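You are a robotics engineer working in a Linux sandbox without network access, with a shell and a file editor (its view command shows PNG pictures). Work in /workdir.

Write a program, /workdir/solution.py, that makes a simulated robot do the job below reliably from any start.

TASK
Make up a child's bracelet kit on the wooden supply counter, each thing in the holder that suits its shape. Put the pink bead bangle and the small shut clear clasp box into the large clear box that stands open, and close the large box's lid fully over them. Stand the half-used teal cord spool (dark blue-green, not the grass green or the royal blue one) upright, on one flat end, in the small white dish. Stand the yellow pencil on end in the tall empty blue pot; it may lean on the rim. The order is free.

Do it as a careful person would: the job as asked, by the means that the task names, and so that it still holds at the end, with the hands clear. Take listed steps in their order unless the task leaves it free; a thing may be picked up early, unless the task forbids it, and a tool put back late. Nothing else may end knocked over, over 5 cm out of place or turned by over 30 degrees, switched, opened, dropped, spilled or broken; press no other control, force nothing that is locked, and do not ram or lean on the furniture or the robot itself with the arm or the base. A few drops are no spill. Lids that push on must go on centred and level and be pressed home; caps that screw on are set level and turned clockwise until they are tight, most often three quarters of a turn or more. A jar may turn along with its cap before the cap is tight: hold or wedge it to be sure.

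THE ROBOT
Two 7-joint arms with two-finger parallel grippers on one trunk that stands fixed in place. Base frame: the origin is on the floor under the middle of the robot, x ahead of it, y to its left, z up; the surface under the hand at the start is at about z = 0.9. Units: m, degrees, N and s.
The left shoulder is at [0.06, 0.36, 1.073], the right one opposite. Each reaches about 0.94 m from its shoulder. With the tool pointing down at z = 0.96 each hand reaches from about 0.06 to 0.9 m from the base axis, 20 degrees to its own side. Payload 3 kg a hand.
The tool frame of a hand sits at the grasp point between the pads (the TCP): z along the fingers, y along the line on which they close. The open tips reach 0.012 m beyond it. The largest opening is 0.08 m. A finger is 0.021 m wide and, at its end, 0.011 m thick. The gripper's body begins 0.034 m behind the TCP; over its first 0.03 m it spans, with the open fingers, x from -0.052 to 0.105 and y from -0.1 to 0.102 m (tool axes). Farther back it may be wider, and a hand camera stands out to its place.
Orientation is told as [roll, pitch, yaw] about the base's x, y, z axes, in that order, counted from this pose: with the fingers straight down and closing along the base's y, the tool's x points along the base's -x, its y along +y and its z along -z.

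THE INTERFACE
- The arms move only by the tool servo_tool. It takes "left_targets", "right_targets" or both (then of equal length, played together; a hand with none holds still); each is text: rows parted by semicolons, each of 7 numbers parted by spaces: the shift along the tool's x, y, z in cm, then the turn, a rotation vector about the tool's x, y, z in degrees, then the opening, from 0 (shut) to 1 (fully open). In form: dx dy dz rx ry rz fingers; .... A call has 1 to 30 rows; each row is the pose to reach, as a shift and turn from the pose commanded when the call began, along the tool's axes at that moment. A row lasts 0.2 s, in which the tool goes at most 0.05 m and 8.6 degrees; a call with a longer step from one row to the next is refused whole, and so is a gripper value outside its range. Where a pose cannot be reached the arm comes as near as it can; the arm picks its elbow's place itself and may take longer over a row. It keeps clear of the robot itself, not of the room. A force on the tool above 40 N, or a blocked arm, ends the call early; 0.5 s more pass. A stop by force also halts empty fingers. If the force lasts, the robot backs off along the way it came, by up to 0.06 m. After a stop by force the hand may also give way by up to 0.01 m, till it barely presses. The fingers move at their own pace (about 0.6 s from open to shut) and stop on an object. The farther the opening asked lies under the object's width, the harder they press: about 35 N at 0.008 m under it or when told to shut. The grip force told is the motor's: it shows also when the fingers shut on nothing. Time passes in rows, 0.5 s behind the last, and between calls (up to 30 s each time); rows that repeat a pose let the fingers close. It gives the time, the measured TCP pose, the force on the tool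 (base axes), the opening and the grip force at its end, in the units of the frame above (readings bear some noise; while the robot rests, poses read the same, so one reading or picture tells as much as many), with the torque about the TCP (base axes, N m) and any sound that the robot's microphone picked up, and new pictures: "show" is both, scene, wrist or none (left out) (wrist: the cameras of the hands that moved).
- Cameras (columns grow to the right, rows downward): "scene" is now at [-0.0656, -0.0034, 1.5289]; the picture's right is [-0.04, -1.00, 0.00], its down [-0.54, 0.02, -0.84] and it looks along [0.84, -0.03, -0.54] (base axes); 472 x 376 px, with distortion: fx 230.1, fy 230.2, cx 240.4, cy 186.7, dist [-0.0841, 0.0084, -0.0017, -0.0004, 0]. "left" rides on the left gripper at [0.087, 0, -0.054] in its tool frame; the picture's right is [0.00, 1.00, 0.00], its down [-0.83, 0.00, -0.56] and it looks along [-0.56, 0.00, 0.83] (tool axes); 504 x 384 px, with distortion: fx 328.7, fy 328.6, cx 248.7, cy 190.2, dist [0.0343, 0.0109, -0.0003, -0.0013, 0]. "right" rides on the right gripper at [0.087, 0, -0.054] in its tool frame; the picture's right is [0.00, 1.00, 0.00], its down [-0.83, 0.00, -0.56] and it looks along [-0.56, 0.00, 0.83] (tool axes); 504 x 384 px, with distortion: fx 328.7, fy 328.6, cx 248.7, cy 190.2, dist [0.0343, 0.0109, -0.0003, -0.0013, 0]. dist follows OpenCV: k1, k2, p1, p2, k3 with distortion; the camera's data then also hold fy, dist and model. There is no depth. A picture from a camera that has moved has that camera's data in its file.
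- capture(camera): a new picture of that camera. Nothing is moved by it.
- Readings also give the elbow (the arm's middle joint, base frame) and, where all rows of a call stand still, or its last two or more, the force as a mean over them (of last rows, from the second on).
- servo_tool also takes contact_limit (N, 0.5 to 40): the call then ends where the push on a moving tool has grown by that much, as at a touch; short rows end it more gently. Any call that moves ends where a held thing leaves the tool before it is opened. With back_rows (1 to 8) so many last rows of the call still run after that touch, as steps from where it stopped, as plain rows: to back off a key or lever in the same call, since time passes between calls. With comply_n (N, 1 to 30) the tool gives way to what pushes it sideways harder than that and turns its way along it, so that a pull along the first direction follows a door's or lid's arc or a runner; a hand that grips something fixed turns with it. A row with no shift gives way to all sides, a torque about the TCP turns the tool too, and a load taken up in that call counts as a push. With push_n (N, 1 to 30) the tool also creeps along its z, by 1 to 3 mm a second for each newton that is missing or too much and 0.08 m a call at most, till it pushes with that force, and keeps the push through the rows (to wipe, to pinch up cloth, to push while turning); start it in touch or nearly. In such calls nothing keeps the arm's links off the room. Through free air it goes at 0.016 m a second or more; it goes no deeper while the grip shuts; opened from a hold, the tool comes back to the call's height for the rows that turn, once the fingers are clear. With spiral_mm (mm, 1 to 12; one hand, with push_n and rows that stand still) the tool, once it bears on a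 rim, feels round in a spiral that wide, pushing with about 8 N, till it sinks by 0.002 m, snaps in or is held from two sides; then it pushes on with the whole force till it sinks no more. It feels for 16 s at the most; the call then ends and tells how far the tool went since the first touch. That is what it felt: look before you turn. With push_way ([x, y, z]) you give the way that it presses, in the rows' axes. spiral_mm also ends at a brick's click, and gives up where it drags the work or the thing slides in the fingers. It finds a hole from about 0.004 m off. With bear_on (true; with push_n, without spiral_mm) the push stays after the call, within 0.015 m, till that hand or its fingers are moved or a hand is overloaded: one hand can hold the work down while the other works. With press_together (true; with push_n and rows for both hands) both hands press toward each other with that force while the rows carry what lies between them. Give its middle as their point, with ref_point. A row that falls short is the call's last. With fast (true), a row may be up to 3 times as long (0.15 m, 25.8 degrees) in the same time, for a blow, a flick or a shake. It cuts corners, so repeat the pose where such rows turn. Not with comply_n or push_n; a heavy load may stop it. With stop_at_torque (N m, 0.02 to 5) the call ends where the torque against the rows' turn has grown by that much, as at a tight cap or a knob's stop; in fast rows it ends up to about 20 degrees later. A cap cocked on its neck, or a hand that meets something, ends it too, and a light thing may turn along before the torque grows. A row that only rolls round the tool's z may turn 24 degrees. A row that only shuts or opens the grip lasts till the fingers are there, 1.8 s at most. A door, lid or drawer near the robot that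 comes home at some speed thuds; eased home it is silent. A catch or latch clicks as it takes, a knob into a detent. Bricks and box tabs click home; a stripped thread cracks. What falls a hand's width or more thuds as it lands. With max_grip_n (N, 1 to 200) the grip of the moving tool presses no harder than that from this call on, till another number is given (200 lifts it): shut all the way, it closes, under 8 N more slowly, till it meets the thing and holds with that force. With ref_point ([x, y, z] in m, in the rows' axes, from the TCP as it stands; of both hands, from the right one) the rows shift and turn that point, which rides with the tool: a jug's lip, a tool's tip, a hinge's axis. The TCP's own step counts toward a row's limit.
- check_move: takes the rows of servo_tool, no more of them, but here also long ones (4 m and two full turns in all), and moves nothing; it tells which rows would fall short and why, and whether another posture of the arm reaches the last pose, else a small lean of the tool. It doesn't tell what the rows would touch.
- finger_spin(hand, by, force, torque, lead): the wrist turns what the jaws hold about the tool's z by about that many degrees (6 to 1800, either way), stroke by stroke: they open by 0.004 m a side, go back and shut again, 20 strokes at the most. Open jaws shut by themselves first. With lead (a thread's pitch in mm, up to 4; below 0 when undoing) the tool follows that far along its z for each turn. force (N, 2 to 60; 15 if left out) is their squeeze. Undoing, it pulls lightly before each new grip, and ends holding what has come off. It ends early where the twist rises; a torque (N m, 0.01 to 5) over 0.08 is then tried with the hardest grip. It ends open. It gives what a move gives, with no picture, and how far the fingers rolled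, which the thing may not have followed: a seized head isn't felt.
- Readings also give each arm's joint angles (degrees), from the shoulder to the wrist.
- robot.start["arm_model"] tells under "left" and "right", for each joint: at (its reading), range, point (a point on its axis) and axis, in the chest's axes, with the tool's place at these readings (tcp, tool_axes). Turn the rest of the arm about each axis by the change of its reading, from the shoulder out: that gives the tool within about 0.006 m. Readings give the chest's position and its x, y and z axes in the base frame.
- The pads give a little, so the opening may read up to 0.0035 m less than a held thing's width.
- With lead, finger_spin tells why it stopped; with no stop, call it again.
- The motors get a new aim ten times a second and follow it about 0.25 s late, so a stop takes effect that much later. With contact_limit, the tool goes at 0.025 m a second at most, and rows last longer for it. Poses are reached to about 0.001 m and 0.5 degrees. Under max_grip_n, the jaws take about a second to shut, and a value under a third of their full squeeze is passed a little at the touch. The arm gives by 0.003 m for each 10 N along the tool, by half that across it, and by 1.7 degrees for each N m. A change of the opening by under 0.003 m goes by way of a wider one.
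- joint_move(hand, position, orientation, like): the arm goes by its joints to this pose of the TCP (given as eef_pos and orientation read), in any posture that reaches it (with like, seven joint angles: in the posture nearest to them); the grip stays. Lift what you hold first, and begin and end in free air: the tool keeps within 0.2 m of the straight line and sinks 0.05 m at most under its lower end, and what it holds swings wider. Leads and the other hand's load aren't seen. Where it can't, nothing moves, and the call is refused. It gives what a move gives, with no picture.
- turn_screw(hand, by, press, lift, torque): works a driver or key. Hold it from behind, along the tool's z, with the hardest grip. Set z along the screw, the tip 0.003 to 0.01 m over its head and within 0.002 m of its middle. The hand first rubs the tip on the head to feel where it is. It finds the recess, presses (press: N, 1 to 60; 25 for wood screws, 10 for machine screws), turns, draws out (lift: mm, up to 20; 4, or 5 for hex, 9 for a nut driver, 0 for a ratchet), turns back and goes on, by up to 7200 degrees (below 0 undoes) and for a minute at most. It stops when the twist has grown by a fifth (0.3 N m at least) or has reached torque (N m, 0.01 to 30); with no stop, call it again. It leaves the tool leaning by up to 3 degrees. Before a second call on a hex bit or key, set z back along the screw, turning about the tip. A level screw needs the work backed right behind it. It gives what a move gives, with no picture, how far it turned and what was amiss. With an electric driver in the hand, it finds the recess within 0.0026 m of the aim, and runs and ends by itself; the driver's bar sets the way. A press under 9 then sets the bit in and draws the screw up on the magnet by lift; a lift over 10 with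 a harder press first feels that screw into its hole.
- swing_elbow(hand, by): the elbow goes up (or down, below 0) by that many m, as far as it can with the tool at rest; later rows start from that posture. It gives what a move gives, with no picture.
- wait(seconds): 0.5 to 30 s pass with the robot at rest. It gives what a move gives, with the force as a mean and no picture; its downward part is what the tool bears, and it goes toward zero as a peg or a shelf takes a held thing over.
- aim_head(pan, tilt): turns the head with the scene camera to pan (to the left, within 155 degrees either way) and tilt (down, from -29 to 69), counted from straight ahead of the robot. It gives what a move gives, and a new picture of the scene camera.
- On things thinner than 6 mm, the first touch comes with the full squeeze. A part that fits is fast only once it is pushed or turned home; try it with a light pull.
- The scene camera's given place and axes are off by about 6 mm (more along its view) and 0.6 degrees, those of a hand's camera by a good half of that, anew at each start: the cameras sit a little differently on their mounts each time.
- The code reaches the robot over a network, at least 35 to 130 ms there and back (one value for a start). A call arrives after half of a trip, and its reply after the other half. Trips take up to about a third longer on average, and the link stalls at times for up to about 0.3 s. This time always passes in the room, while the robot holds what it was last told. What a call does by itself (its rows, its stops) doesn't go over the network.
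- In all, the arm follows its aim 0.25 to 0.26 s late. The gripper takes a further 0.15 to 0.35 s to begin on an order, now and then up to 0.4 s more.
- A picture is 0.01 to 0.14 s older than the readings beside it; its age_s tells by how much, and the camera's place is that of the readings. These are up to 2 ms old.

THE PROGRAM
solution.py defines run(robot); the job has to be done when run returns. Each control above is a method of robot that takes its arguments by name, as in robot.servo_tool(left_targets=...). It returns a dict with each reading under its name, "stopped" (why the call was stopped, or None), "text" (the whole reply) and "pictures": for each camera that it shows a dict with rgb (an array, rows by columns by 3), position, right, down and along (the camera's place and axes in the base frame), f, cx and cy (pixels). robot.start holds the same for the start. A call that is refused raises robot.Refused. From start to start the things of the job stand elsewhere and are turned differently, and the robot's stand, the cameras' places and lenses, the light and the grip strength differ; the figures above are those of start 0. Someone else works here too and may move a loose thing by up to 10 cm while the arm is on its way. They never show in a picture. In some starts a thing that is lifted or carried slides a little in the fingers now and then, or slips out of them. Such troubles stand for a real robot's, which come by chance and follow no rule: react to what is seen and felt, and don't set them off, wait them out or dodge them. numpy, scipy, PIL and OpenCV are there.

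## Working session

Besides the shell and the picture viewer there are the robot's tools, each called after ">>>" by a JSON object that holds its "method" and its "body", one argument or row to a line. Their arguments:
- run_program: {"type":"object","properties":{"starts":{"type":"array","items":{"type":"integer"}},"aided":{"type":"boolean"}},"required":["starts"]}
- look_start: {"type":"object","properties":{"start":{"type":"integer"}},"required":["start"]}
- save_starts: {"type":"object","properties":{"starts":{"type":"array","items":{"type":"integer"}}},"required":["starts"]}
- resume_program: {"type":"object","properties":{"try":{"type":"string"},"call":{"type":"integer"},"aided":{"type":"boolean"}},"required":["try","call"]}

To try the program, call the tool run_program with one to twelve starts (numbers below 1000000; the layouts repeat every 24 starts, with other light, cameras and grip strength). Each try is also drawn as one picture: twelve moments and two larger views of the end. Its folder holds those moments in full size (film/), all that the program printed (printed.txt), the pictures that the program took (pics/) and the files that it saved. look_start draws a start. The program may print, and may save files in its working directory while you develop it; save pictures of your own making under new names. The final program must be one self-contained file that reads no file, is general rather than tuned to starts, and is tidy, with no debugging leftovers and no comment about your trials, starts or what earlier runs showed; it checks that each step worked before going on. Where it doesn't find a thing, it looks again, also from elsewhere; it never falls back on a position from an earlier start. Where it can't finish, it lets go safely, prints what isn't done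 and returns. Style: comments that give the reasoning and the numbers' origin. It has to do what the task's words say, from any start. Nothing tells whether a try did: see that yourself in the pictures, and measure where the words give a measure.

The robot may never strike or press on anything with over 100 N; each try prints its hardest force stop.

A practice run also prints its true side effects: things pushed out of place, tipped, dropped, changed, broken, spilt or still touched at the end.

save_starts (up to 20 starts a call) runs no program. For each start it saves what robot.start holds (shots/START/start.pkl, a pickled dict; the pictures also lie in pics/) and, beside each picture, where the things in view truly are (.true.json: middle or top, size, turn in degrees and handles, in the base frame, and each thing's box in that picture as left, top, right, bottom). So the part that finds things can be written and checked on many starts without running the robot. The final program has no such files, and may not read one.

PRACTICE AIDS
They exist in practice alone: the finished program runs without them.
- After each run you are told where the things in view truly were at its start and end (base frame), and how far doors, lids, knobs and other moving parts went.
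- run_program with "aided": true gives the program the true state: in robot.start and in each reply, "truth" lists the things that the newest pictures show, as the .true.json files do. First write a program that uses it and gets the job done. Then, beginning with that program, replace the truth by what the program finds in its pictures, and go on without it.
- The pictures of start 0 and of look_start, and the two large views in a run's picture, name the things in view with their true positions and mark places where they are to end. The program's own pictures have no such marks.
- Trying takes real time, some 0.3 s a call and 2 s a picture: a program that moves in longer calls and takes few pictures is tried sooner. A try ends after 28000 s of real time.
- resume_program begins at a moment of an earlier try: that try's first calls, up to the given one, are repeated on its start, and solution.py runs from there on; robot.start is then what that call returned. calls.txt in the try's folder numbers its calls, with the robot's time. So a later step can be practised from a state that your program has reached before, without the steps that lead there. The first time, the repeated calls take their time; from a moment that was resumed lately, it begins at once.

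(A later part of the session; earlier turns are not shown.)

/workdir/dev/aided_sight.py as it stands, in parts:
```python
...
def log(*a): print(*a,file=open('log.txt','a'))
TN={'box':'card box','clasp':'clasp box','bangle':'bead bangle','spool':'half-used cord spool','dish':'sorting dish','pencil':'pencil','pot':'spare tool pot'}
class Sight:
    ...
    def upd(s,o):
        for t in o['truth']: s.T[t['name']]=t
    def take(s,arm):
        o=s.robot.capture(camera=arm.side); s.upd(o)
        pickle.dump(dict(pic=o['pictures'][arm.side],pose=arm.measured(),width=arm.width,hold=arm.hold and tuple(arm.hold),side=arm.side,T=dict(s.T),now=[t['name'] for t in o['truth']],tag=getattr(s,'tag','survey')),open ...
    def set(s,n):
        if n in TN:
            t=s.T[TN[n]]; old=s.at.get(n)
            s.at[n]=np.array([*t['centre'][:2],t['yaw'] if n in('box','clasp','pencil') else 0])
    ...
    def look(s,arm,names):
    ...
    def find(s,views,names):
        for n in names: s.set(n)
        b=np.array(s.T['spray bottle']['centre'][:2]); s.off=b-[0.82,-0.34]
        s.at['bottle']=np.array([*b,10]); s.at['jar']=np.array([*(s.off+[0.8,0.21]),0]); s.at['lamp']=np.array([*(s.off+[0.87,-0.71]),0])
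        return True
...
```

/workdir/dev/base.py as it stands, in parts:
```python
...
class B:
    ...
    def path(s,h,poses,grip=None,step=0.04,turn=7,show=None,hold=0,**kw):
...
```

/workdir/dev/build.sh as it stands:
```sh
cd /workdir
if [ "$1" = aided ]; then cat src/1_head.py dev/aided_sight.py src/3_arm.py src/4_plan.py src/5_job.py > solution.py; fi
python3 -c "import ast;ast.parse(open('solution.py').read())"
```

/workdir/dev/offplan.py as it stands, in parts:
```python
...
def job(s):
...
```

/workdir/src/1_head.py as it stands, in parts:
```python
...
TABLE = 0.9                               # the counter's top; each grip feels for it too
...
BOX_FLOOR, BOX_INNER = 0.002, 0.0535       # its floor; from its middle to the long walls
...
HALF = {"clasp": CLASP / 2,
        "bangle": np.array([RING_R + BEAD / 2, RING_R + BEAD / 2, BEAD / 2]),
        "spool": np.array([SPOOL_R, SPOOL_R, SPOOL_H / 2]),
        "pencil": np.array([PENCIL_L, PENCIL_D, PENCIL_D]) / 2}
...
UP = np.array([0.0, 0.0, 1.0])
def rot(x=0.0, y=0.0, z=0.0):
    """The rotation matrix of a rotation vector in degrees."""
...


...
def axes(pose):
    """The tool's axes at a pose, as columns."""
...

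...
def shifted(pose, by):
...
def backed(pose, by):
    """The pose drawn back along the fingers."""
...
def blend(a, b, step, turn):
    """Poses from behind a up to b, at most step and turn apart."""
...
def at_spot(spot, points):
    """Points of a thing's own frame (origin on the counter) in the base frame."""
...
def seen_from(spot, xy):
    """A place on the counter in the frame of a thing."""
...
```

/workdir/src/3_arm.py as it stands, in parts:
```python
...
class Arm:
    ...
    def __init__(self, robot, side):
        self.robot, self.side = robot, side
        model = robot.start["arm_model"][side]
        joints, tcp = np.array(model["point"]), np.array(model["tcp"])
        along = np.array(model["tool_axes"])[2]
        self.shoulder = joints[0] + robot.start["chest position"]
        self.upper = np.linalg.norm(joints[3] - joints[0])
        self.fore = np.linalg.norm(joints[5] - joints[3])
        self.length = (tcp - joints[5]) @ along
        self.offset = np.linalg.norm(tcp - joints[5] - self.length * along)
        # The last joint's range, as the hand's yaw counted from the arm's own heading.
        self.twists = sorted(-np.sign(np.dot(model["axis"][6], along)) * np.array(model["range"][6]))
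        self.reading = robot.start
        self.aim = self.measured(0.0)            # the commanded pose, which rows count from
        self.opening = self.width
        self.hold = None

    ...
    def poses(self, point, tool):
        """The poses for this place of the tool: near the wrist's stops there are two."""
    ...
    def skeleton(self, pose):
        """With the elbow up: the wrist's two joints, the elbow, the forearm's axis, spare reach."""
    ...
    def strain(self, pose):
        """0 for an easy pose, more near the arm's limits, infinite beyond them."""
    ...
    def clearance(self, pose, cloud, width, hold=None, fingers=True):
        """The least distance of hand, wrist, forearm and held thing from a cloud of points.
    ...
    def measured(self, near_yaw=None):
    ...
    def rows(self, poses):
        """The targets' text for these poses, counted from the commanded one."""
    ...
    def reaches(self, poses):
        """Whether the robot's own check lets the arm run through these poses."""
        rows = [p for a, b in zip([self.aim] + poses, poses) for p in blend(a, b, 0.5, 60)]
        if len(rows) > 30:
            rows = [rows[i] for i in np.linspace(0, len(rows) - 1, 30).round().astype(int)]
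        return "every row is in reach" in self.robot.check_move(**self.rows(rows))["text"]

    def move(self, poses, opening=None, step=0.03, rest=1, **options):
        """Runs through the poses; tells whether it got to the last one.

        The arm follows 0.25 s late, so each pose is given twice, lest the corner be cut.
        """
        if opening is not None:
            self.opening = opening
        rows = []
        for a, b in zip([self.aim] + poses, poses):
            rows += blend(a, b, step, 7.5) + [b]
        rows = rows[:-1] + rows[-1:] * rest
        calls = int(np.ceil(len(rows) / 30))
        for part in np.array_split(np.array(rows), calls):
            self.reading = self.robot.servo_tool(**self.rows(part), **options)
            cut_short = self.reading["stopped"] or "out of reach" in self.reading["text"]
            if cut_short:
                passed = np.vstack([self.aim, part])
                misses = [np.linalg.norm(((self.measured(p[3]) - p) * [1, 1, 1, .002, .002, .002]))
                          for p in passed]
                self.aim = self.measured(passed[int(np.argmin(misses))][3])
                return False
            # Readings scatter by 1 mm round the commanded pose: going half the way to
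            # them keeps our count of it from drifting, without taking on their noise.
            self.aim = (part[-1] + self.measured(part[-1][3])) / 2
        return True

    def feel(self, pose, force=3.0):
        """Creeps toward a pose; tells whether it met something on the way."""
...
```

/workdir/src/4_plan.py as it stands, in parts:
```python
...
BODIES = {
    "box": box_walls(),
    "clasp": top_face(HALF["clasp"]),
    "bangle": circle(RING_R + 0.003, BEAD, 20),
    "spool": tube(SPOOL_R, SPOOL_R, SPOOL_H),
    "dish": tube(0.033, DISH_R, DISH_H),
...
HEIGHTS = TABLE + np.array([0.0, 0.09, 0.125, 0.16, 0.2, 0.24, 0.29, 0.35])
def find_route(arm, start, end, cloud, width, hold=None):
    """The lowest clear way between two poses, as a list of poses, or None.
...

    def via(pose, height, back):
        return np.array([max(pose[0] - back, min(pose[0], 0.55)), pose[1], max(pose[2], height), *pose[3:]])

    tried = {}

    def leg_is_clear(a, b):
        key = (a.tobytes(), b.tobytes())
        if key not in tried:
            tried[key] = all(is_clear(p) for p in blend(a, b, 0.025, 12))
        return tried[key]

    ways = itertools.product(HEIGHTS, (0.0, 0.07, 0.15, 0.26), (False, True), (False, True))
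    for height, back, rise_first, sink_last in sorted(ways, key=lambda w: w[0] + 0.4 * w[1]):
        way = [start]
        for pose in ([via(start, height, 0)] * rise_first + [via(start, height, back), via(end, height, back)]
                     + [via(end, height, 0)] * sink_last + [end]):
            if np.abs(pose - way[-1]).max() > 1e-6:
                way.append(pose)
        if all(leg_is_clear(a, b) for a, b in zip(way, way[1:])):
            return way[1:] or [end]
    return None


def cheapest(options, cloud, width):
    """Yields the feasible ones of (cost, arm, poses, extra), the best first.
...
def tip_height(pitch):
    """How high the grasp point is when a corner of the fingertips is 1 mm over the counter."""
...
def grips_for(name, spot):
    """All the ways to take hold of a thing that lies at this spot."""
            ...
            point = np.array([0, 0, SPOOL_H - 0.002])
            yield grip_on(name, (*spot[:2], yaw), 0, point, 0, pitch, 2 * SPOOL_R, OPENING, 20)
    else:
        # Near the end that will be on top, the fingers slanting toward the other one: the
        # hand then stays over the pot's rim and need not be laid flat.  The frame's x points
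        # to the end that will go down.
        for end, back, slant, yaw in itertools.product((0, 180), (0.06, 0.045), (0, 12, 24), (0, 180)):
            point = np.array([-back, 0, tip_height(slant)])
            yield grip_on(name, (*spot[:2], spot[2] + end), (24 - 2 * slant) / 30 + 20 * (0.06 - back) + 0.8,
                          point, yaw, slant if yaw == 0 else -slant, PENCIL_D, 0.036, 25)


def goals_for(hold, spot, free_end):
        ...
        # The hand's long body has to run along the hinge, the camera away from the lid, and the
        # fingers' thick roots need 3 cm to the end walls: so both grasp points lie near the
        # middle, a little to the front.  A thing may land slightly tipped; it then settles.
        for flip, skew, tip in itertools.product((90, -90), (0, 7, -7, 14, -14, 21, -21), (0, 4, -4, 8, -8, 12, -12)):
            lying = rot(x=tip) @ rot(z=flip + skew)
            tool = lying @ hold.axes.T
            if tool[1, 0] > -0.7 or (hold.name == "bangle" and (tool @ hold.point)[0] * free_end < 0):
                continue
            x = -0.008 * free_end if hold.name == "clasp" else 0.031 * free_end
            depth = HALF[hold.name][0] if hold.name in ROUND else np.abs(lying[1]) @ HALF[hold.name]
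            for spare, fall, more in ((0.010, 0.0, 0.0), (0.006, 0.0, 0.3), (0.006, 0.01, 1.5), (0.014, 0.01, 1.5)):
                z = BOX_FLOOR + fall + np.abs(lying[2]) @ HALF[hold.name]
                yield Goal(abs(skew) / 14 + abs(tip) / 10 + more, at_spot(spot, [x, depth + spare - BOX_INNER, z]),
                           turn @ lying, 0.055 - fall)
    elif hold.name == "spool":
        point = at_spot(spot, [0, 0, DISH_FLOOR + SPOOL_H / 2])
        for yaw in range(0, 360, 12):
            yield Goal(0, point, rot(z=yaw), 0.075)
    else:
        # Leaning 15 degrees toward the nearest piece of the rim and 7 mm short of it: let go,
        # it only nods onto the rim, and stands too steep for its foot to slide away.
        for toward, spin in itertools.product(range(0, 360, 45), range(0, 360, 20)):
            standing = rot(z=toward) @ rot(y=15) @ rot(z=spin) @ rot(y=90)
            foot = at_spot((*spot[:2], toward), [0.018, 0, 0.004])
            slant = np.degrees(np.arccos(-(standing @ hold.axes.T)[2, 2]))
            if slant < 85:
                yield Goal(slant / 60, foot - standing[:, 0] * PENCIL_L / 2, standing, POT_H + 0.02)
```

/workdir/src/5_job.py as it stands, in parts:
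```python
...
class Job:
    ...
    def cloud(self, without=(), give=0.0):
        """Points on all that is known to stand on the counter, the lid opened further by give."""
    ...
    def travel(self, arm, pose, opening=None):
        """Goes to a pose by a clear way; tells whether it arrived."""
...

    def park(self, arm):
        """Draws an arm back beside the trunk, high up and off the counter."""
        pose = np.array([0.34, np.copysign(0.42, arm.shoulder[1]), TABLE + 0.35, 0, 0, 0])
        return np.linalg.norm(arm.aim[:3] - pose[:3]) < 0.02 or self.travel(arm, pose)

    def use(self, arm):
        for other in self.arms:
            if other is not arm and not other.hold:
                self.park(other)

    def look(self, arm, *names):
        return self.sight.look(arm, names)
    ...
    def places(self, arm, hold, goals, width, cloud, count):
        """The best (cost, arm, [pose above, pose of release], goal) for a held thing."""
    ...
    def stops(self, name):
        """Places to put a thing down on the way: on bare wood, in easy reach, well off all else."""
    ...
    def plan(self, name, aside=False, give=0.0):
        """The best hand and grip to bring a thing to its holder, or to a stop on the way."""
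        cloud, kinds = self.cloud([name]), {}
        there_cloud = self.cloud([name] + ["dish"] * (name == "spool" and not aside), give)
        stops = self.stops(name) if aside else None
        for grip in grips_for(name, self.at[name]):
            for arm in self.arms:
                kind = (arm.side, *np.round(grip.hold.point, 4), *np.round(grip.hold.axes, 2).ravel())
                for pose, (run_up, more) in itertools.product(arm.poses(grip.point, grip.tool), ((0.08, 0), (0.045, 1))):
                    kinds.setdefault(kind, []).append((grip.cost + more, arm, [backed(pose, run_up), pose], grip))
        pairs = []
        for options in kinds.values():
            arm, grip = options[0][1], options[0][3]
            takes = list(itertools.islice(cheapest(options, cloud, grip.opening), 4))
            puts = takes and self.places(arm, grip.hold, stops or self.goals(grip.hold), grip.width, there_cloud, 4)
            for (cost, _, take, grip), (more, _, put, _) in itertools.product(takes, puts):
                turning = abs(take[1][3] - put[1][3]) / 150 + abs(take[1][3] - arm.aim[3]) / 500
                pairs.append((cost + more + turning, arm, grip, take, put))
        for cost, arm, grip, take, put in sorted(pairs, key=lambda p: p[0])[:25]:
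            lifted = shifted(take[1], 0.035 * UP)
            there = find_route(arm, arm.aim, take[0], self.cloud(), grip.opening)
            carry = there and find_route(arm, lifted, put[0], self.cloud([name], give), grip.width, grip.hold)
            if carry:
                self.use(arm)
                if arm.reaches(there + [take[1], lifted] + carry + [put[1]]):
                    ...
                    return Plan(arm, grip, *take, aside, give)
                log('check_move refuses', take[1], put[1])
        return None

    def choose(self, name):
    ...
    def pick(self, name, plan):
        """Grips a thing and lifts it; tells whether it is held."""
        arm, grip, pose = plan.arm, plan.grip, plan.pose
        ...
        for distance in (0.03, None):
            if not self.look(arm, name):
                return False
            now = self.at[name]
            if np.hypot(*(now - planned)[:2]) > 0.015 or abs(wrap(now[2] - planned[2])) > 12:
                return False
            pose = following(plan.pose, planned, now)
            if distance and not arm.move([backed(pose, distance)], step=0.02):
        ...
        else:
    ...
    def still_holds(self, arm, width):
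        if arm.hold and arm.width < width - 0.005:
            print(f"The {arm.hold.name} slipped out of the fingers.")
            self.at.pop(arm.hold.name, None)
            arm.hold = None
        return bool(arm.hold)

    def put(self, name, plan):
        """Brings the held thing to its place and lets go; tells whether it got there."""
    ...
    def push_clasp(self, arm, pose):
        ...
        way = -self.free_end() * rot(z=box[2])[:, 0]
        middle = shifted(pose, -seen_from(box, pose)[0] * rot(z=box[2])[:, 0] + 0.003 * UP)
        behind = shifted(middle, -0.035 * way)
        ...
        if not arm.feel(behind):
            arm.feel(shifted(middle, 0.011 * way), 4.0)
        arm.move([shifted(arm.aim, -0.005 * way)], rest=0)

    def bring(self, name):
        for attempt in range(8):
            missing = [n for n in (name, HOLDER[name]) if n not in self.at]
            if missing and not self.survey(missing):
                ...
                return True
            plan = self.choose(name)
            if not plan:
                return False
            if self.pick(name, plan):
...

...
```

```bash
cd /workdir; for s in 32 28; do echo == $s; cut -c1-175 runs/011_start$s/log.txt; done; echo == 25; cut -c1-175 runs/011_start25/log.txt | head -50; grep -h -A3 "pencil False" runs/011_start{29,31}/log.txt | cut -c1-175; tail -qn2 runs/011_start{25,29,31}/log.txt
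```

```text
== 32
plan clasp False 0.0 right 2.1 [ 0.762 -0.249  0.913 -8.     0.     0.   ] [ 0.601 -0.22   0.917 85.    -3.985  0.349] h 1.06 gap [18, 13] spare [83, 230]
grip clasp 0.0449 [ 0.762 -0.249  0.913 -7.8    0.    -0.   ] [ 0.762 -0.249  0.913 -8.     0.    -0.   ]
plan clasp False 0.0 right 2.0 [ 0.758 -0.243  0.913 -4.     0.     0.   ] [ 0.601 -0.22   0.917 85.    -3.985  0.349] h 1.06 gap [18, 13] spare [86, 230]
grip clasp 0.045 [ 0.759 -0.242  0.913 -4.3    0.    -0.   ] [ 0.758 -0.243  0.913 -4.     0.    -0.   ]
plan clasp False 0.0 right 2.1 [  0.757  -0.246   0.913 -10.      0.      0.   ] [ 0.601 -0.22   0.917 85.    -3.985  0.349] h 1.06 gap [18, 13] spare [88, 230]
grip clasp 0.0451 [ 0.757 -0.246  0.913 -9.9    0.    -0.   ] [  0.757  -0.246   0.913 -10.      0.     -0.   ]
carried clasp True 0.045 None
down clasp True [ 0.602 -0.22   0.923 85.3   -3.887  0.32 ] [ 0.601 -0.22   0.917 85.    -3.985  0.349]
  moved clasp [  0.757  -0.246 -10.   ] [ 0.612 -0.221 85.   ] 0 [0.902, 0.911]
STEP clasp True
plan bangle False 0.0 right 5.6 [ 0.774 -0.397  0.915 60.     8.66  -5.   ] [ 0.591 -0.223  0.933 85.    -1.992  0.174] h 0.99 gap [28, 5] spare [101, 242]
grip bangle 0.0097 [ 0.774 -0.397  0.915 59.609  9.021 -5.176] [ 0.774 -0.397  0.915 60.     8.66  -5.   ]
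carried bangle True 0.0097 None
down bangle True [ 0.591 -0.222  0.934 85.303 -2.01  -0.035] [ 0.591 -0.223  0.933 85.    -1.992  0.174]
  moved bangle [ 0.749 -0.382  0.   ] [ 0.563 -0.222  0.   ] 13 [0.9, 0.926]
STEP bangle True
lid right [ 0.603 -0.106  1.036 75.598  0.     0.   ] spare 0.168
pressed [ 0.592 -0.244  0.952 75.5   -0.169  0.147]
STEP lid True
plan spool False 0.0 right 1.6 [  0.613  -0.028   0.944 150.    -16.    -27.713] [  0.867  -0.069   0.948 168.     -6.653 -31.301] h 1.02 gap [40, 1] spare [185, 24]
grip spool 0.0478 [  0.612  -0.028   0.944 149.629 -16.153 -27.74 ] [  0.613  -0.028   0.944 150.    -16.    -27.713]
carried spool True 0.0477 None
down spool True [  0.867  -0.068   0.951 168.328  -6.345 -31.161] [  0.867  -0.069   0.948 168.     -6.653 -31.301]
  moved spool [ 0.613 -0.028  0.   ] [ 0.867 -0.069  0.   ] 0 [0.904, 0.95]
STEP spool True
plan pencil False 0.0 right 3.3 [  0.487   0.235   0.915 133.     -8.776  -8.184] [  0.638   0.148   1.045  92.212  78.98  -17.864] h 1.17 gap [43, 17] spare [47, 111]
  moved pencil [  0.528   0.191 133.   ] [  0.599   0.154 133.   ] 0 [0.9, 0.908]
plan pencil True 0.0 right 3.5 [  0.558   0.198   0.915 -47.     -8.776  -8.184] [  0.528   0.03    0.915 -30.     -6.    -10.392] h 0.96 gap [32, 32] spare [39, 201]
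grip pencil 0.0057 [  0.558   0.198   0.915 -46.9    -8.835  -8.268] [  0.558   0.198   0.915 -47.     -8.776  -8.184]
carried pencil True 0.0057 None
down pencil True [  0.528   0.031   0.915 -30.158  -5.638 -10.487] [  0.528   0.03    0.915 -30.     -6.    -10.392]
  moved pencil [  0.599   0.154 133.   ] [  0.58    0.001 150.   ] 18 [0.899, 0.909]
check_move refuses [  0.528   0.031   0.916 150.    -12.    -20.785] [  0.66    0.108   1.043 113.846  72.85   13.325]
check_move refuses [  0.632  -0.029   0.915 150.      6.     10.392] [  0.741   0.159   1.048 180.     -0.    -63.   ]
plan pencil False 0.0 right 3.0 [  0.528   0.031   0.915 -30.     -6.    -10.392] [  0.696   0.204   1.048 -90.     63.     -0.   ] h 1.18 gap [32, 24] spare [199, 24]
grip pencil 0.0056 [  0.528   0.031   0.915 -30.1    -6.068 -10.468] [  0.528   0.031   0.915 -30.     -6.    -10.392]
carried pencil True 0.0056 None
down pencil True [  0.696   0.204   1.051 -90.006  62.9    -0.287] [  0.696   0.204   1.048 -90.     63.     -0.   ]
  moved pencil [  0.58    0.001 150.   ] [ 0.696  0.205 90.   ] 76 [0.903, 1.072]
STEP pencil True
== 28
plan clasp True 0.0 right 2.9 [  0.666  -0.162   0.916 -53.     19.167  14.444] [   0.66    -0.24     0.916 -108.      22.825   -7.416] h 0.97 gap [16, 33] spare [106, 214]
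grip clasp 0.0449 [  0.666  -0.162   0.916 -52.8    19.196  14.571] [  0.666  -0.162   0.916 -53.     19.167  14.444]
carried clasp True 0.0449 None
down clasp True [   0.66    -0.24     0.916 -108.221   22.767   -7.594] [   0.66    -0.24     0.916 -108.      22.825   -7.416]
  moved clasp [  0.666  -0.162 -53.   ] [   0.66   -0.24 -108.  ] 0 [0.9, 0.909]
plan clasp False 0.0 right 3.8 [   0.66    -0.24     0.914 -108.       7.608   -2.472] [   0.689    0.005    0.919 -108.       3.804   -1.236] h 1.10 gap [40, 14] spare [198, 
grip clasp 0.045 [   0.66    -0.239    0.914 -107.993    7.925   -2.469] [   0.66    -0.24     0.914 -108.       7.608   -2.472]
carried clasp True 0.045 None
down clasp True [   0.689    0.005    0.919 -108.097    3.833   -1.148] [   0.689    0.005    0.919 -108.       3.804   -1.236]
  moved clasp [   0.66   -0.24 -108.  ] [   0.723   -0.007 -108.   ] 0 [0.902, 0.911]
STEP clasp True
plan bangle False 0.0 left 3.2 [  0.487  -0.31    0.915 -90.    -10.      0.   ] [   0.679    0.009    0.917 -108.      -9.511    3.09 ] h 1.10 gap [36, 4] spare [41, 92]
grip bangle 0.0093 [  0.486  -0.309   0.915 -90.018 -10.4     0.201] [  0.487  -0.31    0.915 -90.    -10.      0.   ]
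carried bangle True 0.0093 None
down bangle True [   0.68     0.009    0.916 -108.091   -9.536    3.011] [   0.679    0.009    0.917 -108.      -9.511    3.09 ]
  moved bangle [ 0.458 -0.31   0.   ] [0.653 0.016 0.   ] 0 [0.902, 0.91]
STEP bangle True
lid right [ 0.645 -0.102  1.036 -9.914  0.     0.   ] spare 0.059
pressed [  0.688   0.029   0.952 -10.1     0.098  -0.018]
STEP lid True
plan spool False 0.0 left 1.1 [   0.658    0.325    0.944 -150.       0.       0.   ] [  0.686   0.205   0.948 -36.      0.      0.   ] h 1.02 gap [29, 3] spare [184, 140]
grip spool 0.048 [   0.658    0.325    0.944 -149.9     -0.31    -0.064] [   0.658    0.325    0.944 -150.       0.      -0.   ]
carried spool True 0.048 None
down spool True [  0.686   0.205   0.948 -36.     -0.14   -0.022] [  0.686   0.205   0.948 -36.      0.     -0.   ]
  moved spool [0.658 0.325 0.   ] [0.685 0.204 0.   ] 0 [0.904, 0.95]
STEP spool True
plan pencil False 0.0 left 2.8 [   0.497   -0.019    0.916 -102.      23.476   -4.99 ] [  0.558   0.345   1.044 -90.23  -66.703  19.166] h 1.19 gap [16, 19] spare [144, 155]
grip pencil 0.006 [   0.496   -0.019    0.916 -101.7     23.501   -4.867] [   0.497   -0.019    0.916 -102.      23.476   -4.99 ]
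carried pencil True 0.006 None
  moved pot [0.5   0.333 0.   ] [0.533 0.274 0.   ] 0 [0.9, 1.009]
carried pencil True 0.006 None
down pencil True [  0.591   0.286   1.045 -90.241 -66.704  19.393] [  0.591   0.286   1.044 -90.23  -66.703  19.166]
  moved pencil [   0.509    0.04  -102.   ] [ 0.577  0.274 -1.   ] 93 [0.904, 1.069]
STEP pencil True
== 25
check_move refuses [  0.578  -0.201   0.913 149.      0.      0.   ] [  0.865  -0.126   0.922 185.      1.046 -11.954]
check_move refuses [  0.578  -0.201   0.914 149.     -4.12   -6.857] [  0.866  -0.126   0.929 185.      1.046 -11.954]
check_move refuses [  0.578  -0.201   0.913 149.      0.      0.   ] [  0.865  -0.126   0.932 185.      1.046 -11.954]
check_move refuses [  0.578  -0.201   0.915 149.     -8.241 -13.715] [  0.866  -0.126   0.93  185.      1.743 -19.924]
check_move refuses [  0.588  -0.207   0.914 149.     -4.12   -6.857] [  0.868  -0.126   0.936 185.      1.743 -19.924]
check_move refuses [  0.588  -0.207   0.914 149.     -4.12   -6.857] [  0.869  -0.126   0.933 185.      1.394 -15.939]
check_move refuses [  0.578  -0.201   0.916 149.    -12.361 -20.572] [  0.867  -0.126   0.931 185.      1.743 -19.924]
check_move refuses [  0.578  -0.201   0.916 149.    -12.361 -20.572] [  0.864  -0.126   0.925 185.      1.046 -11.954]
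check_move refuses [  0.578  -0.201   0.916 149.    -12.361 -20.572] [  0.867  -0.126   0.933 185.      1.394 -15.939]
plan clasp True 0.0 left 1.4 [  0.578  -0.201   0.913 -31.      0.      0.   ] [0.74  0.08  0.913 5.    0.    0.   ] h 0.99 gap [36, 27] spare [32, 64]
grip clasp 0.0448 [  0.578  -0.201   0.913 -31.2     0.104   0.171] [  0.578  -0.201   0.913 -31.      0.     -0.   ]
carried clasp True 0.0448 None
down clasp True [0.741 0.079 0.914 4.9   0.1   0.009] [0.74  0.08  0.913 5.    0.    0.   ]
  moved clasp [  0.578  -0.201 149.   ] [   0.741    0.079 -175.   ] 0 [0.9, 0.909]
check_move refuses [  0.741   0.079   0.915 185.      1.394 -15.939] [  0.866  -0.126   0.93  185.      1.743 -19.924]
check_move refuses [  0.741   0.079   0.916 185.      2.092 -23.909] [  0.863  -0.126   0.923 185.      1.394 -15.939]
check_move refuses [  0.741   0.079   0.915 185.      1.394 -15.939] [  0.859  -0.127   0.927 185.      1.394 -15.939]
check_move refuses [  0.741   0.079   0.916 185.      2.092 -23.909] [  0.867  -0.126   0.931 185.      1.743 -19.924]
check_move refuses [  0.741   0.079   0.916 185.      2.092 -23.909] [  0.864  -0.126   0.925 185.      1.046 -11.954]
check_move refuses [  0.741   0.079   0.916 185.      2.092 -23.909] [  0.867  -0.126   0.933 185.      1.394 -15.939]
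check_move refuses [  0.741   0.079   0.917 185.      2.702 -30.882] [  0.864  -0.126   0.925 185.      1.656 -18.928]
check_move refuses [  0.741   0.079   0.914 185.      0.697  -7.97 ] [  0.866  -0.126   0.929 185.      1.046 -11.954]
check_move refuses [  0.753   0.08    0.915 185.      1.394 -15.939] [  0.87   -0.126   0.931 185.      1.743 -19.924]
check_move refuses [  0.753   0.08    0.915 185.      1.394 -15.939] [  0.867  -0.127   0.931 177.931  -0.224 -19.975]
check_move refuses [  0.753   0.08    0.915 185.      1.394 -15.939] [  0.871  -0.126   0.927 185.      1.394 -15.939]
check_move refuses [  0.741   0.079   0.915 185.      1.394 -15.939] [  0.866  -0.126   0.93  185.      1.743 -19.924]
check_move refuses [  0.741   0.079   0.916 185.      2.092 -23.909] [  0.863  -0.126   0.923 185.      1.394 -15.939]
check_move refuses [  0.741   0.079   0.917 185.      2.702 -30.882] [  0.868  -0.126   0.935 185.      1.656 -18.928]
check_move refuses [  0.741   0.079   0.915 185.      1.394 -15.939] [  0.859  -0.127   0.927 185.      1.394 -15.939]
plan clasp True 0.0 left 1.0 [0.741 0.079 0.913 5.    0.    0.   ] [0.74  0.08  0.913 5.    0.    0.   ] h 0.96 gap [28, 27] spare [58, 64]
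grip clasp 0.0446 [0.741 0.079 0.913 5.    0.182 0.217] [ 0.741  0.079  0.913  5.     0.    -0.   ]
carried clasp True 0.0446 None
down clasp True [ 0.741  0.08   0.913  5.     0.217 -0.182] [0.74  0.08  0.913 5.    0.    0.   ]
check_move refuses [  0.741   0.08    0.915 185.      1.394 -15.939] [  0.866  -0.126   0.93  185.      1.743 -19.924]
check_move refuses [  0.741   0.08    0.916 185.      2.092 -23.909] [  0.863  -0.126   0.923 185.      1.394 -15.939]
check_move refuses [  0.741   0.08    0.915 185.      1.394 -15.939] [  0.859  -0.127   0.927 185.      1.394 -15.939]
check_move refuses [  0.741   0.08    0.916 185.      2.092 -23.909] [  0.867  -0.126   0.931 185.      1.743 -19.924]
check_move refuses [  0.741   0.08    0.916 185.      2.092 -23.909] [  0.864  -0.126   0.925 185.      1.046 -11.954]
check_move refuses [  0.741   0.08    0.916 185.      2.092 -23.909] [  0.867  -0.126   0.933 185.      1.394 -15.939]
check_move refuses [  0.741   0.08    0.917 185.      2.702 -30.882] [  0.864  -0.126   0.925 185.      1.656 -18.928]
check_move refuses [  0.741   0.08    0.914 185.      0.697  -7.97 ] [  0.866  -0.126   0.929 185.      1.046 -11.954]
check_move refuses [  0.753   0.081   0.915 185.      1.394 -15.939] [  0.87   -0.126   0.931 185.      1.743 -19.924]
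check_move refuses [  0.753   0.081   0.915 185.      1.394 -15.939] [  0.867  -0.127   0.931 177.931  -0.224 -19.975]
check_move refuses [  0.741   0.08    0.915 185.      1.394 -15.939] [  0.866  -0.126   0.93  185.      1.743 -19.924]
check_move refuses [  0.753   0.081   0.915 185.      1.394 -15.939] [  0.871  -0.126   0.927 185.      1.394 -15.939]
check_move refuses [  0.741   0.08    0.916 185.      2.092 -23.909] [  0.863  -0.126   0.923 185.      1.394 -15.939]
check_move refuses [  0.741   0.08    0.917 185.      2.702 -30.882] [  0.868  -0.126   0.935 185.      1.656 -18.928]
check_move refuses [  0.741   0.08    0.915 185.      1.394 -15.939] [  0.859  -0.127   0.927 185.      1.394 -15.939]
plan clasp True 0.0 left 1.0 [0.741 0.08  0.913 5.    0.    0.   ] [0.74  0.08  0.913 5.    0.    0.   ] h 0.96 gap [27, 27] spare [58, 64]
grip clasp 0.0449 [ 0.741  0.08   0.913  4.6    0.008 -0.1  ] [ 0.741  0.08   0.913  5.     0.    -0.   ]
plan pencil False 0.0 left 3.4 [  0.527   0.197   0.915  13.      2.699 -11.692] [  0.673   0.287   1.048  90.    -63.      0.   ] h 1.18 gap [32, 24] spare [342, 125]
grip pencil 0.0067 [  0.526   0.197   0.915  12.921   2.875 -11.652] [  0.527   0.197   0.915  13.      2.699 -11.692]
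carried pencil True 0.0067 None
down pencil True [  0.673   0.287   1.049  90.122 -62.8    -0.246] [  0.673   0.287   1.048  90.    -63.      0.   ]
--
plan pencil False 0.0 left 3.0 [ 0.461  0.108  0.915 34.     6.71  -9.948] [  0.595   0.266   1.048  90.    -63.      0.   ] h 1.18 gap [32, 24] spare [332, 193]
grip pencil 0.0065 [ 0.462  0.108  0.915 34.3    6.819 -9.996] [ 0.461  0.108  0.915 34.     6.71  -9.948]
carried pencil True 0.0065 None
down pencil True [  0.563   0.279   1.048  44.939 -44.531  44.706] [  0.563   0.279   1.048  45.    -44.548  44.548]
  moved pencil [ 0.496  0.208 73.   ] [ 0.675  0.268 -6.   ] 110 [0.901, 1.035]
STEP pencil True
  moved pencil [ 0.585  0.21  13.   ] [ 0.671  0.318 87.   ] 49 [0.902, 1.036]
STEP pencil True
  moved pencil [ 0.511  0.142 34.   ] [ 0.586  0.3   51.   ] 47 [0.902, 1.034]
STEP pencil True
```

```bash
cd /workdir; grep -v refuses runs/011_start25/log.txt | tail -22 | cut -c1-175; grep -n "check_move" runs/011_start25/calls.txt | sed -n '1p;5p' | cut -c1-900; sed -n '22,34p' runs/011_start32/calls.txt | cut -c1-420;  grep -h -A3 "pencil False" runs/011_start{25,26}/log.txt | cut -c1-175
```

```text
grip clasp 0.0448 [ 0.741  0.08   0.914  4.8   -0.299 -0.025] [ 0.741  0.08   0.913  5.     0.    -0.   ]
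carried clasp True 0.0448 None
down clasp True [0.741 0.08  0.914 4.9   0.1   0.009] [0.74  0.08  0.913 5.    0.    0.   ]
plan clasp True 0.0 left 1.0 [0.742 0.08  0.913 5.    0.    0.   ] [0.74  0.08  0.913 5.    0.    0.   ] h 0.96 gap [27, 27] spare [57, 64]
grip clasp 0.045 [ 0.742  0.079  0.913  4.6    0.008 -0.1  ] [ 0.742  0.08   0.913  5.     0.    -0.   ]
carried clasp True 0.045 None
down clasp True [ 0.741  0.082  0.913  5.1   -0.117  0.19 ] [0.74  0.08  0.913 5.    0.    0.   ]
STEP clasp False
plan bangle False 12.0 right 5.4 [ 0.63  -0.358  0.913 60.     0.     0.   ] [  0.866  -0.136   0.923 178.      1.046 -11.954] h 1.19 gap [47, 3] spare [220, 5]
grip bangle 0.0097 [ 0.629 -0.358  0.912 60.4    0.211 -0.235] [ 0.63  -0.358  0.913 60.     0.    -0.   ]
carried bangle True 0.0094 None
down bangle False [  0.866  -0.136   0.92  178.038   1.162 -11.903] [  0.866  -0.136   0.923 178.      1.046 -11.954]
  moved bangle [ 0.605 -0.344  0.   ] [ 0.867 -0.163  0.   ] 0 [0.902, 0.91]
STEP bangle True
STEP lid False
STEP spool False
plan pencil False 0.0 left 2.5 [   0.478    0.151    0.916 -107.      22.951   -7.017] [  0.631   0.278   1.044 -89.77  -66.703 -19.166] h 1.19 gap [33, 19] spare [281, 211]
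grip pencil 0.0068 [   0.478    0.15     0.915 -106.986   23.035   -7.429] [   0.478    0.151    0.916 -107.      22.951   -7.017]
carried pencil True 0.0068 None
down pencil True [  0.631   0.279   1.046 -89.549 -66.702 -19.482] [  0.631   0.278   1.044 -89.77  -66.703 -19.166]
  moved pencil [ 0.496  0.208 73.   ] [ 0.675  0.268 -6.   ] 110 [0.901, 1.035]
STEP pencil True
18:18 53.5 s check_move
22:22 62.7 s check_move
22 34.2 s capture
23 35.0 s servo_tool
24 37.7 s servo_tool
25 38.5 s servo_tool
26 42.1 s servo_tool
27 44.3 s servo_tool
28 46.5 s servo_tool
29 47.9 s servo_tool
30 48.0 s capture
31 53.8 s check_move
32 54.8 s servo_tool
33 54.9 s capture
34 56.4 s servo_tool
plan pencil False 0.0 left 2.5 [   0.478    0.151    0.916 -107.      22.951   -7.017] [  0.631   0.278   1.044 -89.77  -66.703 -19.166] h 1.19 gap [33, 19] spare [281, 211]
grip pencil 0.0068 [   0.478    0.15     0.915 -106.986   23.035   -7.429] [   0.478    0.151    0.916 -107.      22.951   -7.017]
carried pencil True 0.0068 None
down pencil True [  0.631   0.279   1.046 -89.549 -66.702 -19.482] [  0.631   0.278   1.044 -89.77  -66.703 -19.166]
--
plan pencil False 0.0 left 2.4 [   0.451    0.14     0.916 -105.      23.182   -6.212] [  0.726   0.262   1.044 -90.23  -66.703  19.166] h 1.19 gap [24, 19] spare [289, 38]
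grip pencil 0.0065 [   0.451    0.14     0.916 -105.      23.182   -6.212] [   0.451    0.14     0.916 -105.      23.182   -6.212]
carried pencil True 0.0065 None
down pencil True [  0.728   0.261   1.045 -90.284 -66.744  19.239] [  0.726   0.262   1.044 -90.23  -66.703  19.166]
```

```bash
cd /workdir; python3 - <<'E'
j=open('src/5_job.py').read()
j=j.replace('''    def park(self, arm):
        """Draws an arm back beside the trunk, high up and off the counter."""
        pose = np.array([0.34, np.copysign(0.42, arm.shoulder[1]), TABLE + 0.35, 0, 0, 0])
        return np.linalg.norm(arm.aim[:3] - pose[:3]) < 0.02 or self.travel(arm, pose)
''','''    def park(self, arm):
        return np.linalg.norm(arm.aim[:3] - arm.home[:3]) < 0.02 or self.travel(arm, arm.home)

    def withdraw(self, arm, way):
        """Goes back the way it came, out of a tight place, until there is a clear way on."""
        for pose in reversed(way):
            if find_route(arm, arm.aim, arm.home, self.cloud(), arm.width):
                return
            log('withdraw', pose)
            arm.move([pose])
''')
j=j.replace("""            self.look(arm, name)
            return True
        return False

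    def push_clasp""","""            self.look(arm, name)
            self.withdraw(arm, way)
            return True
        return False

    def push_clasp""")
j=j.replace("middle = shifted(pose, -seen_from(box, pose)[0] * rot(z=box[2])[:, 0] + 0.003 * UP)","""middle = shifted(pose, -seen_from(box, pose)[0] * rot(z=box[2])[:, 0])
        middle[2] = TABLE + BOX_FLOOR + tip_height(np.hypot(*pose[4:])) + 0.002""")
j=j.replace("arm.feel(shifted(middle, 0.011 * way), 4.0)","arm.feel(shifted(middle, 0.013 * way), 4.0)")
j=j.replace("""            plan = self.choose(name)
            if not plan:""","""            plan = self.choose(name)
            staged += bool(plan and plan.aside)
            if not plan or staged > 3:""").replace("        for attempt in range(8):\n","        staged = 0\n        for attempt in range(8):\n")
j=j.replace("""print(f"The {arm.hold.name} slipped out of the fingers.")
            self.at.pop(arm.hold.name, None)
            arm.hold = None""","""print(f"The {arm.hold.name} slipped out of the fingers.")
            log('SLIP', arm.measured(), arm.reading['stopped'], arm.reading['text'].split('chest axes')[1][60:], [l for l in arm.reading['text'].split(chr(10)) if 'sound' in l or 'hear' in l])
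            name, arm.hold = arm.hold.name, None
            self.robot.wait(seconds=2)
            self.look(arm, name)
            self.at.pop(name, None)""")
j=j.replace("log('check_move refuses', take[1], put[1])","log('check_move refuses', take[1], put[1], arm.why)")
open('src/5_job.py','w').write(j)
a=open('src/3_arm.py').read()
a=a.replace("        self.reading = robot.start\n","        self.home = np.array([0.34, np.copysign(0.42, self.shoulder[1]), TABLE + 0.35, 0, 0, 0])\n        self.reading = robot.start\n")
a=a.replace("""        return "every row is in reach" in self.robot.check_move(**self.rows(rows))["text"]""","""        text = self.robot.check_move(**self.rows(rows))["text"]
        import re; self.why = text[-420:].replace(chr(10), ' '), [(rows[int(k)-1], round(self.skeleton(rows[int(k)-1])[4], 3)) for k in re.findall(r'row (\\d+)', text)[:1]]
        return "every row is in reach" in text""")
a=a.replace("            if cut_short:\n","            if cut_short:\n                if 'contact_limit' not in options: log('CUT', self.side, self.reading['stopped'], [l for l in self.reading['text'].split(chr(10)) if 'reach' in l], self.measured(), part[-1])\n")
open('src/3_arm.py','w').write(a)
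p=open('src/4_plan.py').read()
p=p.replace("(24 - 2 * slant) / 30 + 20 * (0.06 - back) + 0.8,","(24 - 2 * slant) / 30 + 20 * (0.06 - back) + 1.6 - end / 225,")
p=p.replace("rot(y=15) @ rot(z=spin)","rot(y=11) @ rot(z=spin)").replace("[0.018, 0, 0.004]","[0.026, 0, 0.004]").replace("Leaning 15","Leaning 11")
p=p.replace("else 0.031 * free_end","else 0.033 * free_end")
open('src/4_plan.py','w').write(p)
s=open('dev/aided_sight.py').read()
s=s.replace("""        for t in o['truth']: s.T[t['name']]=t
""","""        for t in o['truth']:
            old=s.T.get(t['name'])
            if old and t['name']!='lobster clasp' and t['name']!='cord spool' and 'size' in t and np.linalg.norm(np.subtract(old['centre'],t['centre']))>0.004: log('     ~',t['name'],old['centre'],t['centre'],t['yaw'],t['tilt'])
            s.T[t['name']]=t
        lob=[t['tilt'] for t in o['truth'] if t['name']=='lobster clasp']
        if lob and max(lob)>25 and not getattr(s,'lob',0): s.lob=1; log('     LOBSTER',lob)
""")
s=s.replace("o=s.robot.capture(camera=arm.side); s.upd(o)\n","""o=s.robot.capture(camera=arm.side); s.upd(o)
        if arm.hold and TN[arm.hold.name] in [t['name'] for t in o['truth']]:
            t=s.T[TN[arm.hold.name]]; m=arm.measured(); c=np.array(t['centre'])+[0,0,0.0035*(arm.hold.name=='clasp')]
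            log('     HELD',arm.hold.name,np.round(1000*((c-m[:3])@axes(m)-arm.hold.point)),'tilt',t['tilt'],'dz %.3f'%(t['foot_top_z'][1]-t['foot_top_z'][0]),'want %.3f'%(2*np.abs((axes(m)@arm.hold.axes)[2])@HALF[arm.hold.name]))
""")
s=s.replace("b=np.array(s.T['spray bottle']['centre'][:2]);","b=np.array(s.T['spray bottle']['centre'][:2] if 'spray bottle' in s.T else np.add(s.T['spray bottle trigger']['centre'][:2],[0.006,-0.036]) if 'spray bottle trigger' in s.T else np.add(s.T['bead jar lid']['centre'][:2],[0.02,-0.55]));")
open('dev/aided_sight.py','w').write(s)
E
bash dev/build.sh aided; cat > /tmp/d2.py <<'E'
import sys; sys.path.insert(0,'/workdir/dev'); from offplan import *
j=job(9); arm=j.arms[0]; cloud=j.cloud(['clasp'])
opts=[(g.cost,arm,[S.backed(p,.045),p],g) for g in S.grips_for('clasp',j.at['clasp']) for p in arm.poses(g.point,g.tool)]
for c,_,ps,g in S.cheapest(opts,cloud,.08):
    print(c,ps[1], S.find_route(arm,arm.aim,ps[0],j.cloud(),.08))
    l=S.shifted(ps[1],.035*S.UP); print('  lifted',arm.strain(l),arm.clearance(l,cloud,.068,g.hold))
    pl=j.places(arm,g.hold,j.stops('clasp'),g.width,cloud,3)
    for o in pl: print('   ',o[0],o[2][1],S.find_route(arm,l,o[2][0],cloud,g.width,g.hold))
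E
python3 /tmp/d2.py
```

```text
5.945859027439852 [  0.89  -0.57   0.92 189.     4.85 -30.62] [array([  0.87,  -0.58,   0.96, 189.  ,   4.85, -30.62])]
  lifted 1.9361293724878545 0.007378111935307088
    0.9667843006912606 [  0.62  -0.12   0.92  92.   -30.98  -1.08] None
    1.2416550000894016 [  0.58  -0.12   0.92  92.   -30.98  -1.08] None
    1.2988927947333717 [  0.58  -0.08   0.92 -88.    30.98   1.08] None
```

```bash
cd /workdir; cat >> /tmp/d2.py <<'E'
    for h,b in ((0.97,.26),(1.1,.26),(1.1,.15)):
      v=l.copy(); v[0]-=b; v[2]=h; e=pl[0][2][0].copy(); e[2]=h
      print('route',h,b)
      for q in S.blend(l,v,.04,12)+S.blend(v,e,.08,25):
        sk=arm.skeleton(q)
        print('   ',q,'strain %.2f bend %.0f'%(arm.strain(q),np.degrees(np.arccos(sk[3]@S.axes(q)[:,2]))),{n:int(1000*arm.clearance(q,S.at_spot(j.at[n],S.BODIES[n]),g.width,g.hold)) for n in ('lamp','box')})
print(arm.twists,j.arms[1].twists)
E
python3 /tmp/d2.py | tail -42 | head -30
```

```text
    [  0.86  -0.57   0.95 189.     4.85 -30.62] strain 2.47 bend 32 {'lamp': 17, 'box': 63}
    [  0.82  -0.57   0.96 189.     4.85 -30.62] strain 3.03 bend 28 {'lamp': 36, 'box': 65}
    [  0.78  -0.57   0.96 189.     4.85 -30.62] strain inf bend 25 {'lamp': 56, 'box': 68}
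    [  0.74  -0.57   0.96 189.     4.85 -30.62] strain inf bend 23 {'lamp': 70, 'box': 70}
    [  0.71  -0.57   0.96 189.     4.85 -30.62] strain inf bend 22 {'lamp': 73, 'box': 73}
    [  0.67  -0.57   0.97 189.     4.85 -30.62] strain inf bend 21 {'lamp': 76, 'box': 76}
    [  0.63  -0.57   0.97 189.     4.85 -30.62] strain inf bend 21 {'lamp': 78, 'box': 78}
    [  0.63  -0.5    0.97 172.83  -1.12 -25.7 ] strain inf bend 14 {'lamp': 84, 'box': 72}
    [  0.63  -0.42   0.97 156.67  -7.09 -20.77] strain 0.87 bend 18 {'lamp': 88, 'box': 29}
    [  0.63  -0.35   0.97 140.5  -13.07 -15.85] strain 0.39 bend 30 {'lamp': 90, 'box': 24}
    [  0.62  -0.27   0.97 124.33 -19.04 -10.93] strain 0.00 bend 44 {'lamp': 88, 'box': 21}
    [  0.62  -0.2    0.97 108.17 -25.01  -6.  ] strain 0.00 bend 59 {'lamp': 84, 'box': 48}
    [  0.62  -0.12   0.97  92.   -30.98  -1.08] strain 0.00 bend 75 {'lamp': 78, 'box': 78}
route 1.1 0.26
    [  0.86  -0.57   0.97 189.     4.85 -30.62] strain 2.27 bend 34 {'lamp': 9, 'box': 78}
    [  0.83  -0.57   0.99 189.     4.85 -30.62] strain 2.59 bend 32 {'lamp': 16, 'box': 97}
    [  0.8   -0.57   1.01 189.     4.85 -30.62] strain 2.83 bend 31 {'lamp': 28, 'box': 116}
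    [  0.76  -0.57   1.03 189.     4.85 -30.62] strain 3.02 bend 30 {'lamp': 16, 'box': 133}
    [  0.73  -0.57   1.04 189.     4.85 -30.62] strain inf bend 30 {'lamp': 23, 'box': 148}
    [  0.7   -0.57   1.06 189.     4.85 -30.62] strain inf bend 31 {'lamp': 42, 'box': 169}
    [  0.67  -0.57   1.08 189.     4.85 -30.62] strain inf bend 32 {'lamp': 67, 'box': 187}
    [  0.63  -0.57   1.1  189.     4.85 -30.62] strain inf bend 34 {'lamp': 81, 'box': 206}
    [  0.63  -0.5    1.1  172.83  -1.12 -25.7 ] strain 0.49 bend 32 {'lamp': 126, 'box': 164}
    [  0.63  -0.42   1.1  156.67  -7.09 -20.77] strain 0.12 bend 37 {'lamp': 218, 'box': 147}
    [  0.63  -0.35   1.1  140.5  -13.07 -15.85] strain 0.00 bend 47 {'lamp': 220, 'box': 144}
    [  0.62  -0.27   1.1  124.33 -19.04 -10.93] strain 0.00 bend 60 {'lamp': 218, 'box': 144}
    [  0.62  -0.2    1.1  108.17 -25.01  -6.  ] strain 0.00 bend 74 {'lamp': 214, 'box': 151}
    [  0.62  -0.12   1.1   92.   -30.98  -1.08] strain 0.00 bend 89 {'lamp': 208, 'box': 183}
route 1.1 0.15
    [  0.87  -0.57   0.98 189.     4.85 -30.62] strain 2.10 bend 35 {'lamp': 4, 'box': 85}
```

```bash
cd /workdir; python3 - <<'E'
p=open('src/4_plan.py').read()
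p=p.replace('''    def via(pose, height, back):
        return np.array([max(pose[0] - back, min(pose[0], 0.55)), pose[1], max(pose[2], height), *pose[3:]])
''','''    def via(pose, height, back=0.0, ease=0.0):
        turned = pose + ease * (start + end - 2 * pose)
        return np.array([max(pose[0] - back, min(pose[0], 0.55)), pose[1], max(pose[2], height), *turned[3:]])
''')
p=p.replace('''    ways = itertools.product(HEIGHTS, (0.0, 0.07, 0.15, 0.26), (False, True), (False, True))
    for height, back, rise_first, sink_last in sorted(ways, key=lambda w: w[0] + 0.4 * w[1]):
        way = [start]
        for pose in ([via(start, height, 0)] * rise_first + [via(start, height, back), via(end, height, back)]
                     + [via(end, height, 0)] * sink_last + [end]):''','''    ways = itertools.product(HEIGHTS, (0.0, 0.07, 0.15, 0.26), (0.0, 0.4), (False, True), (False, True))
    for height, back, ease, rise_first, sink_last in sorted(ways, key=lambda w: w[0] + 0.4 * w[1] + 0.1 * w[2]):
        way = [start]
        for pose in ([via(start, height)] * rise_first + [via(p, height, back, ease) for p in (start, end)]
                     + [via(end, height)] * sink_last + [end]):''')
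open('src/4_plan.py','w').write(p)
E
bash dev/build.sh aided; timeout 200 python3 dev/offplan.py 9 | cut -c1-190
```

```text
9
    NO PLAN clasp
     t=4.4
    plan bangle False 0.0 right 3.2 [ 0.57 -0.3   0.91 15.    0.    0.  ] [  0.75  -0.32   0.92 182.     0.14  -4.  ] h 1.10 gap [34, 9] spare [279, 124]
     t=19.3
    plan spool False 0.0 right 3.0 [  0.72  -0.     0.94 165.   -10.87 -40.57] [  0.93  -0.18   0.95 156.   -17.08 -38.37] h 1.02 gap [26, 1] spare [116, 12]
    plan pencil False 0.0 left 3.0 [  0.57   0.07   0.92 -91.    24.    -0.42] [  0.63   0.22   1.05 -87.12 -66.16 -17.16] h 1.19 gap [33, 22] spare [138, 213]
     t=4.6
```

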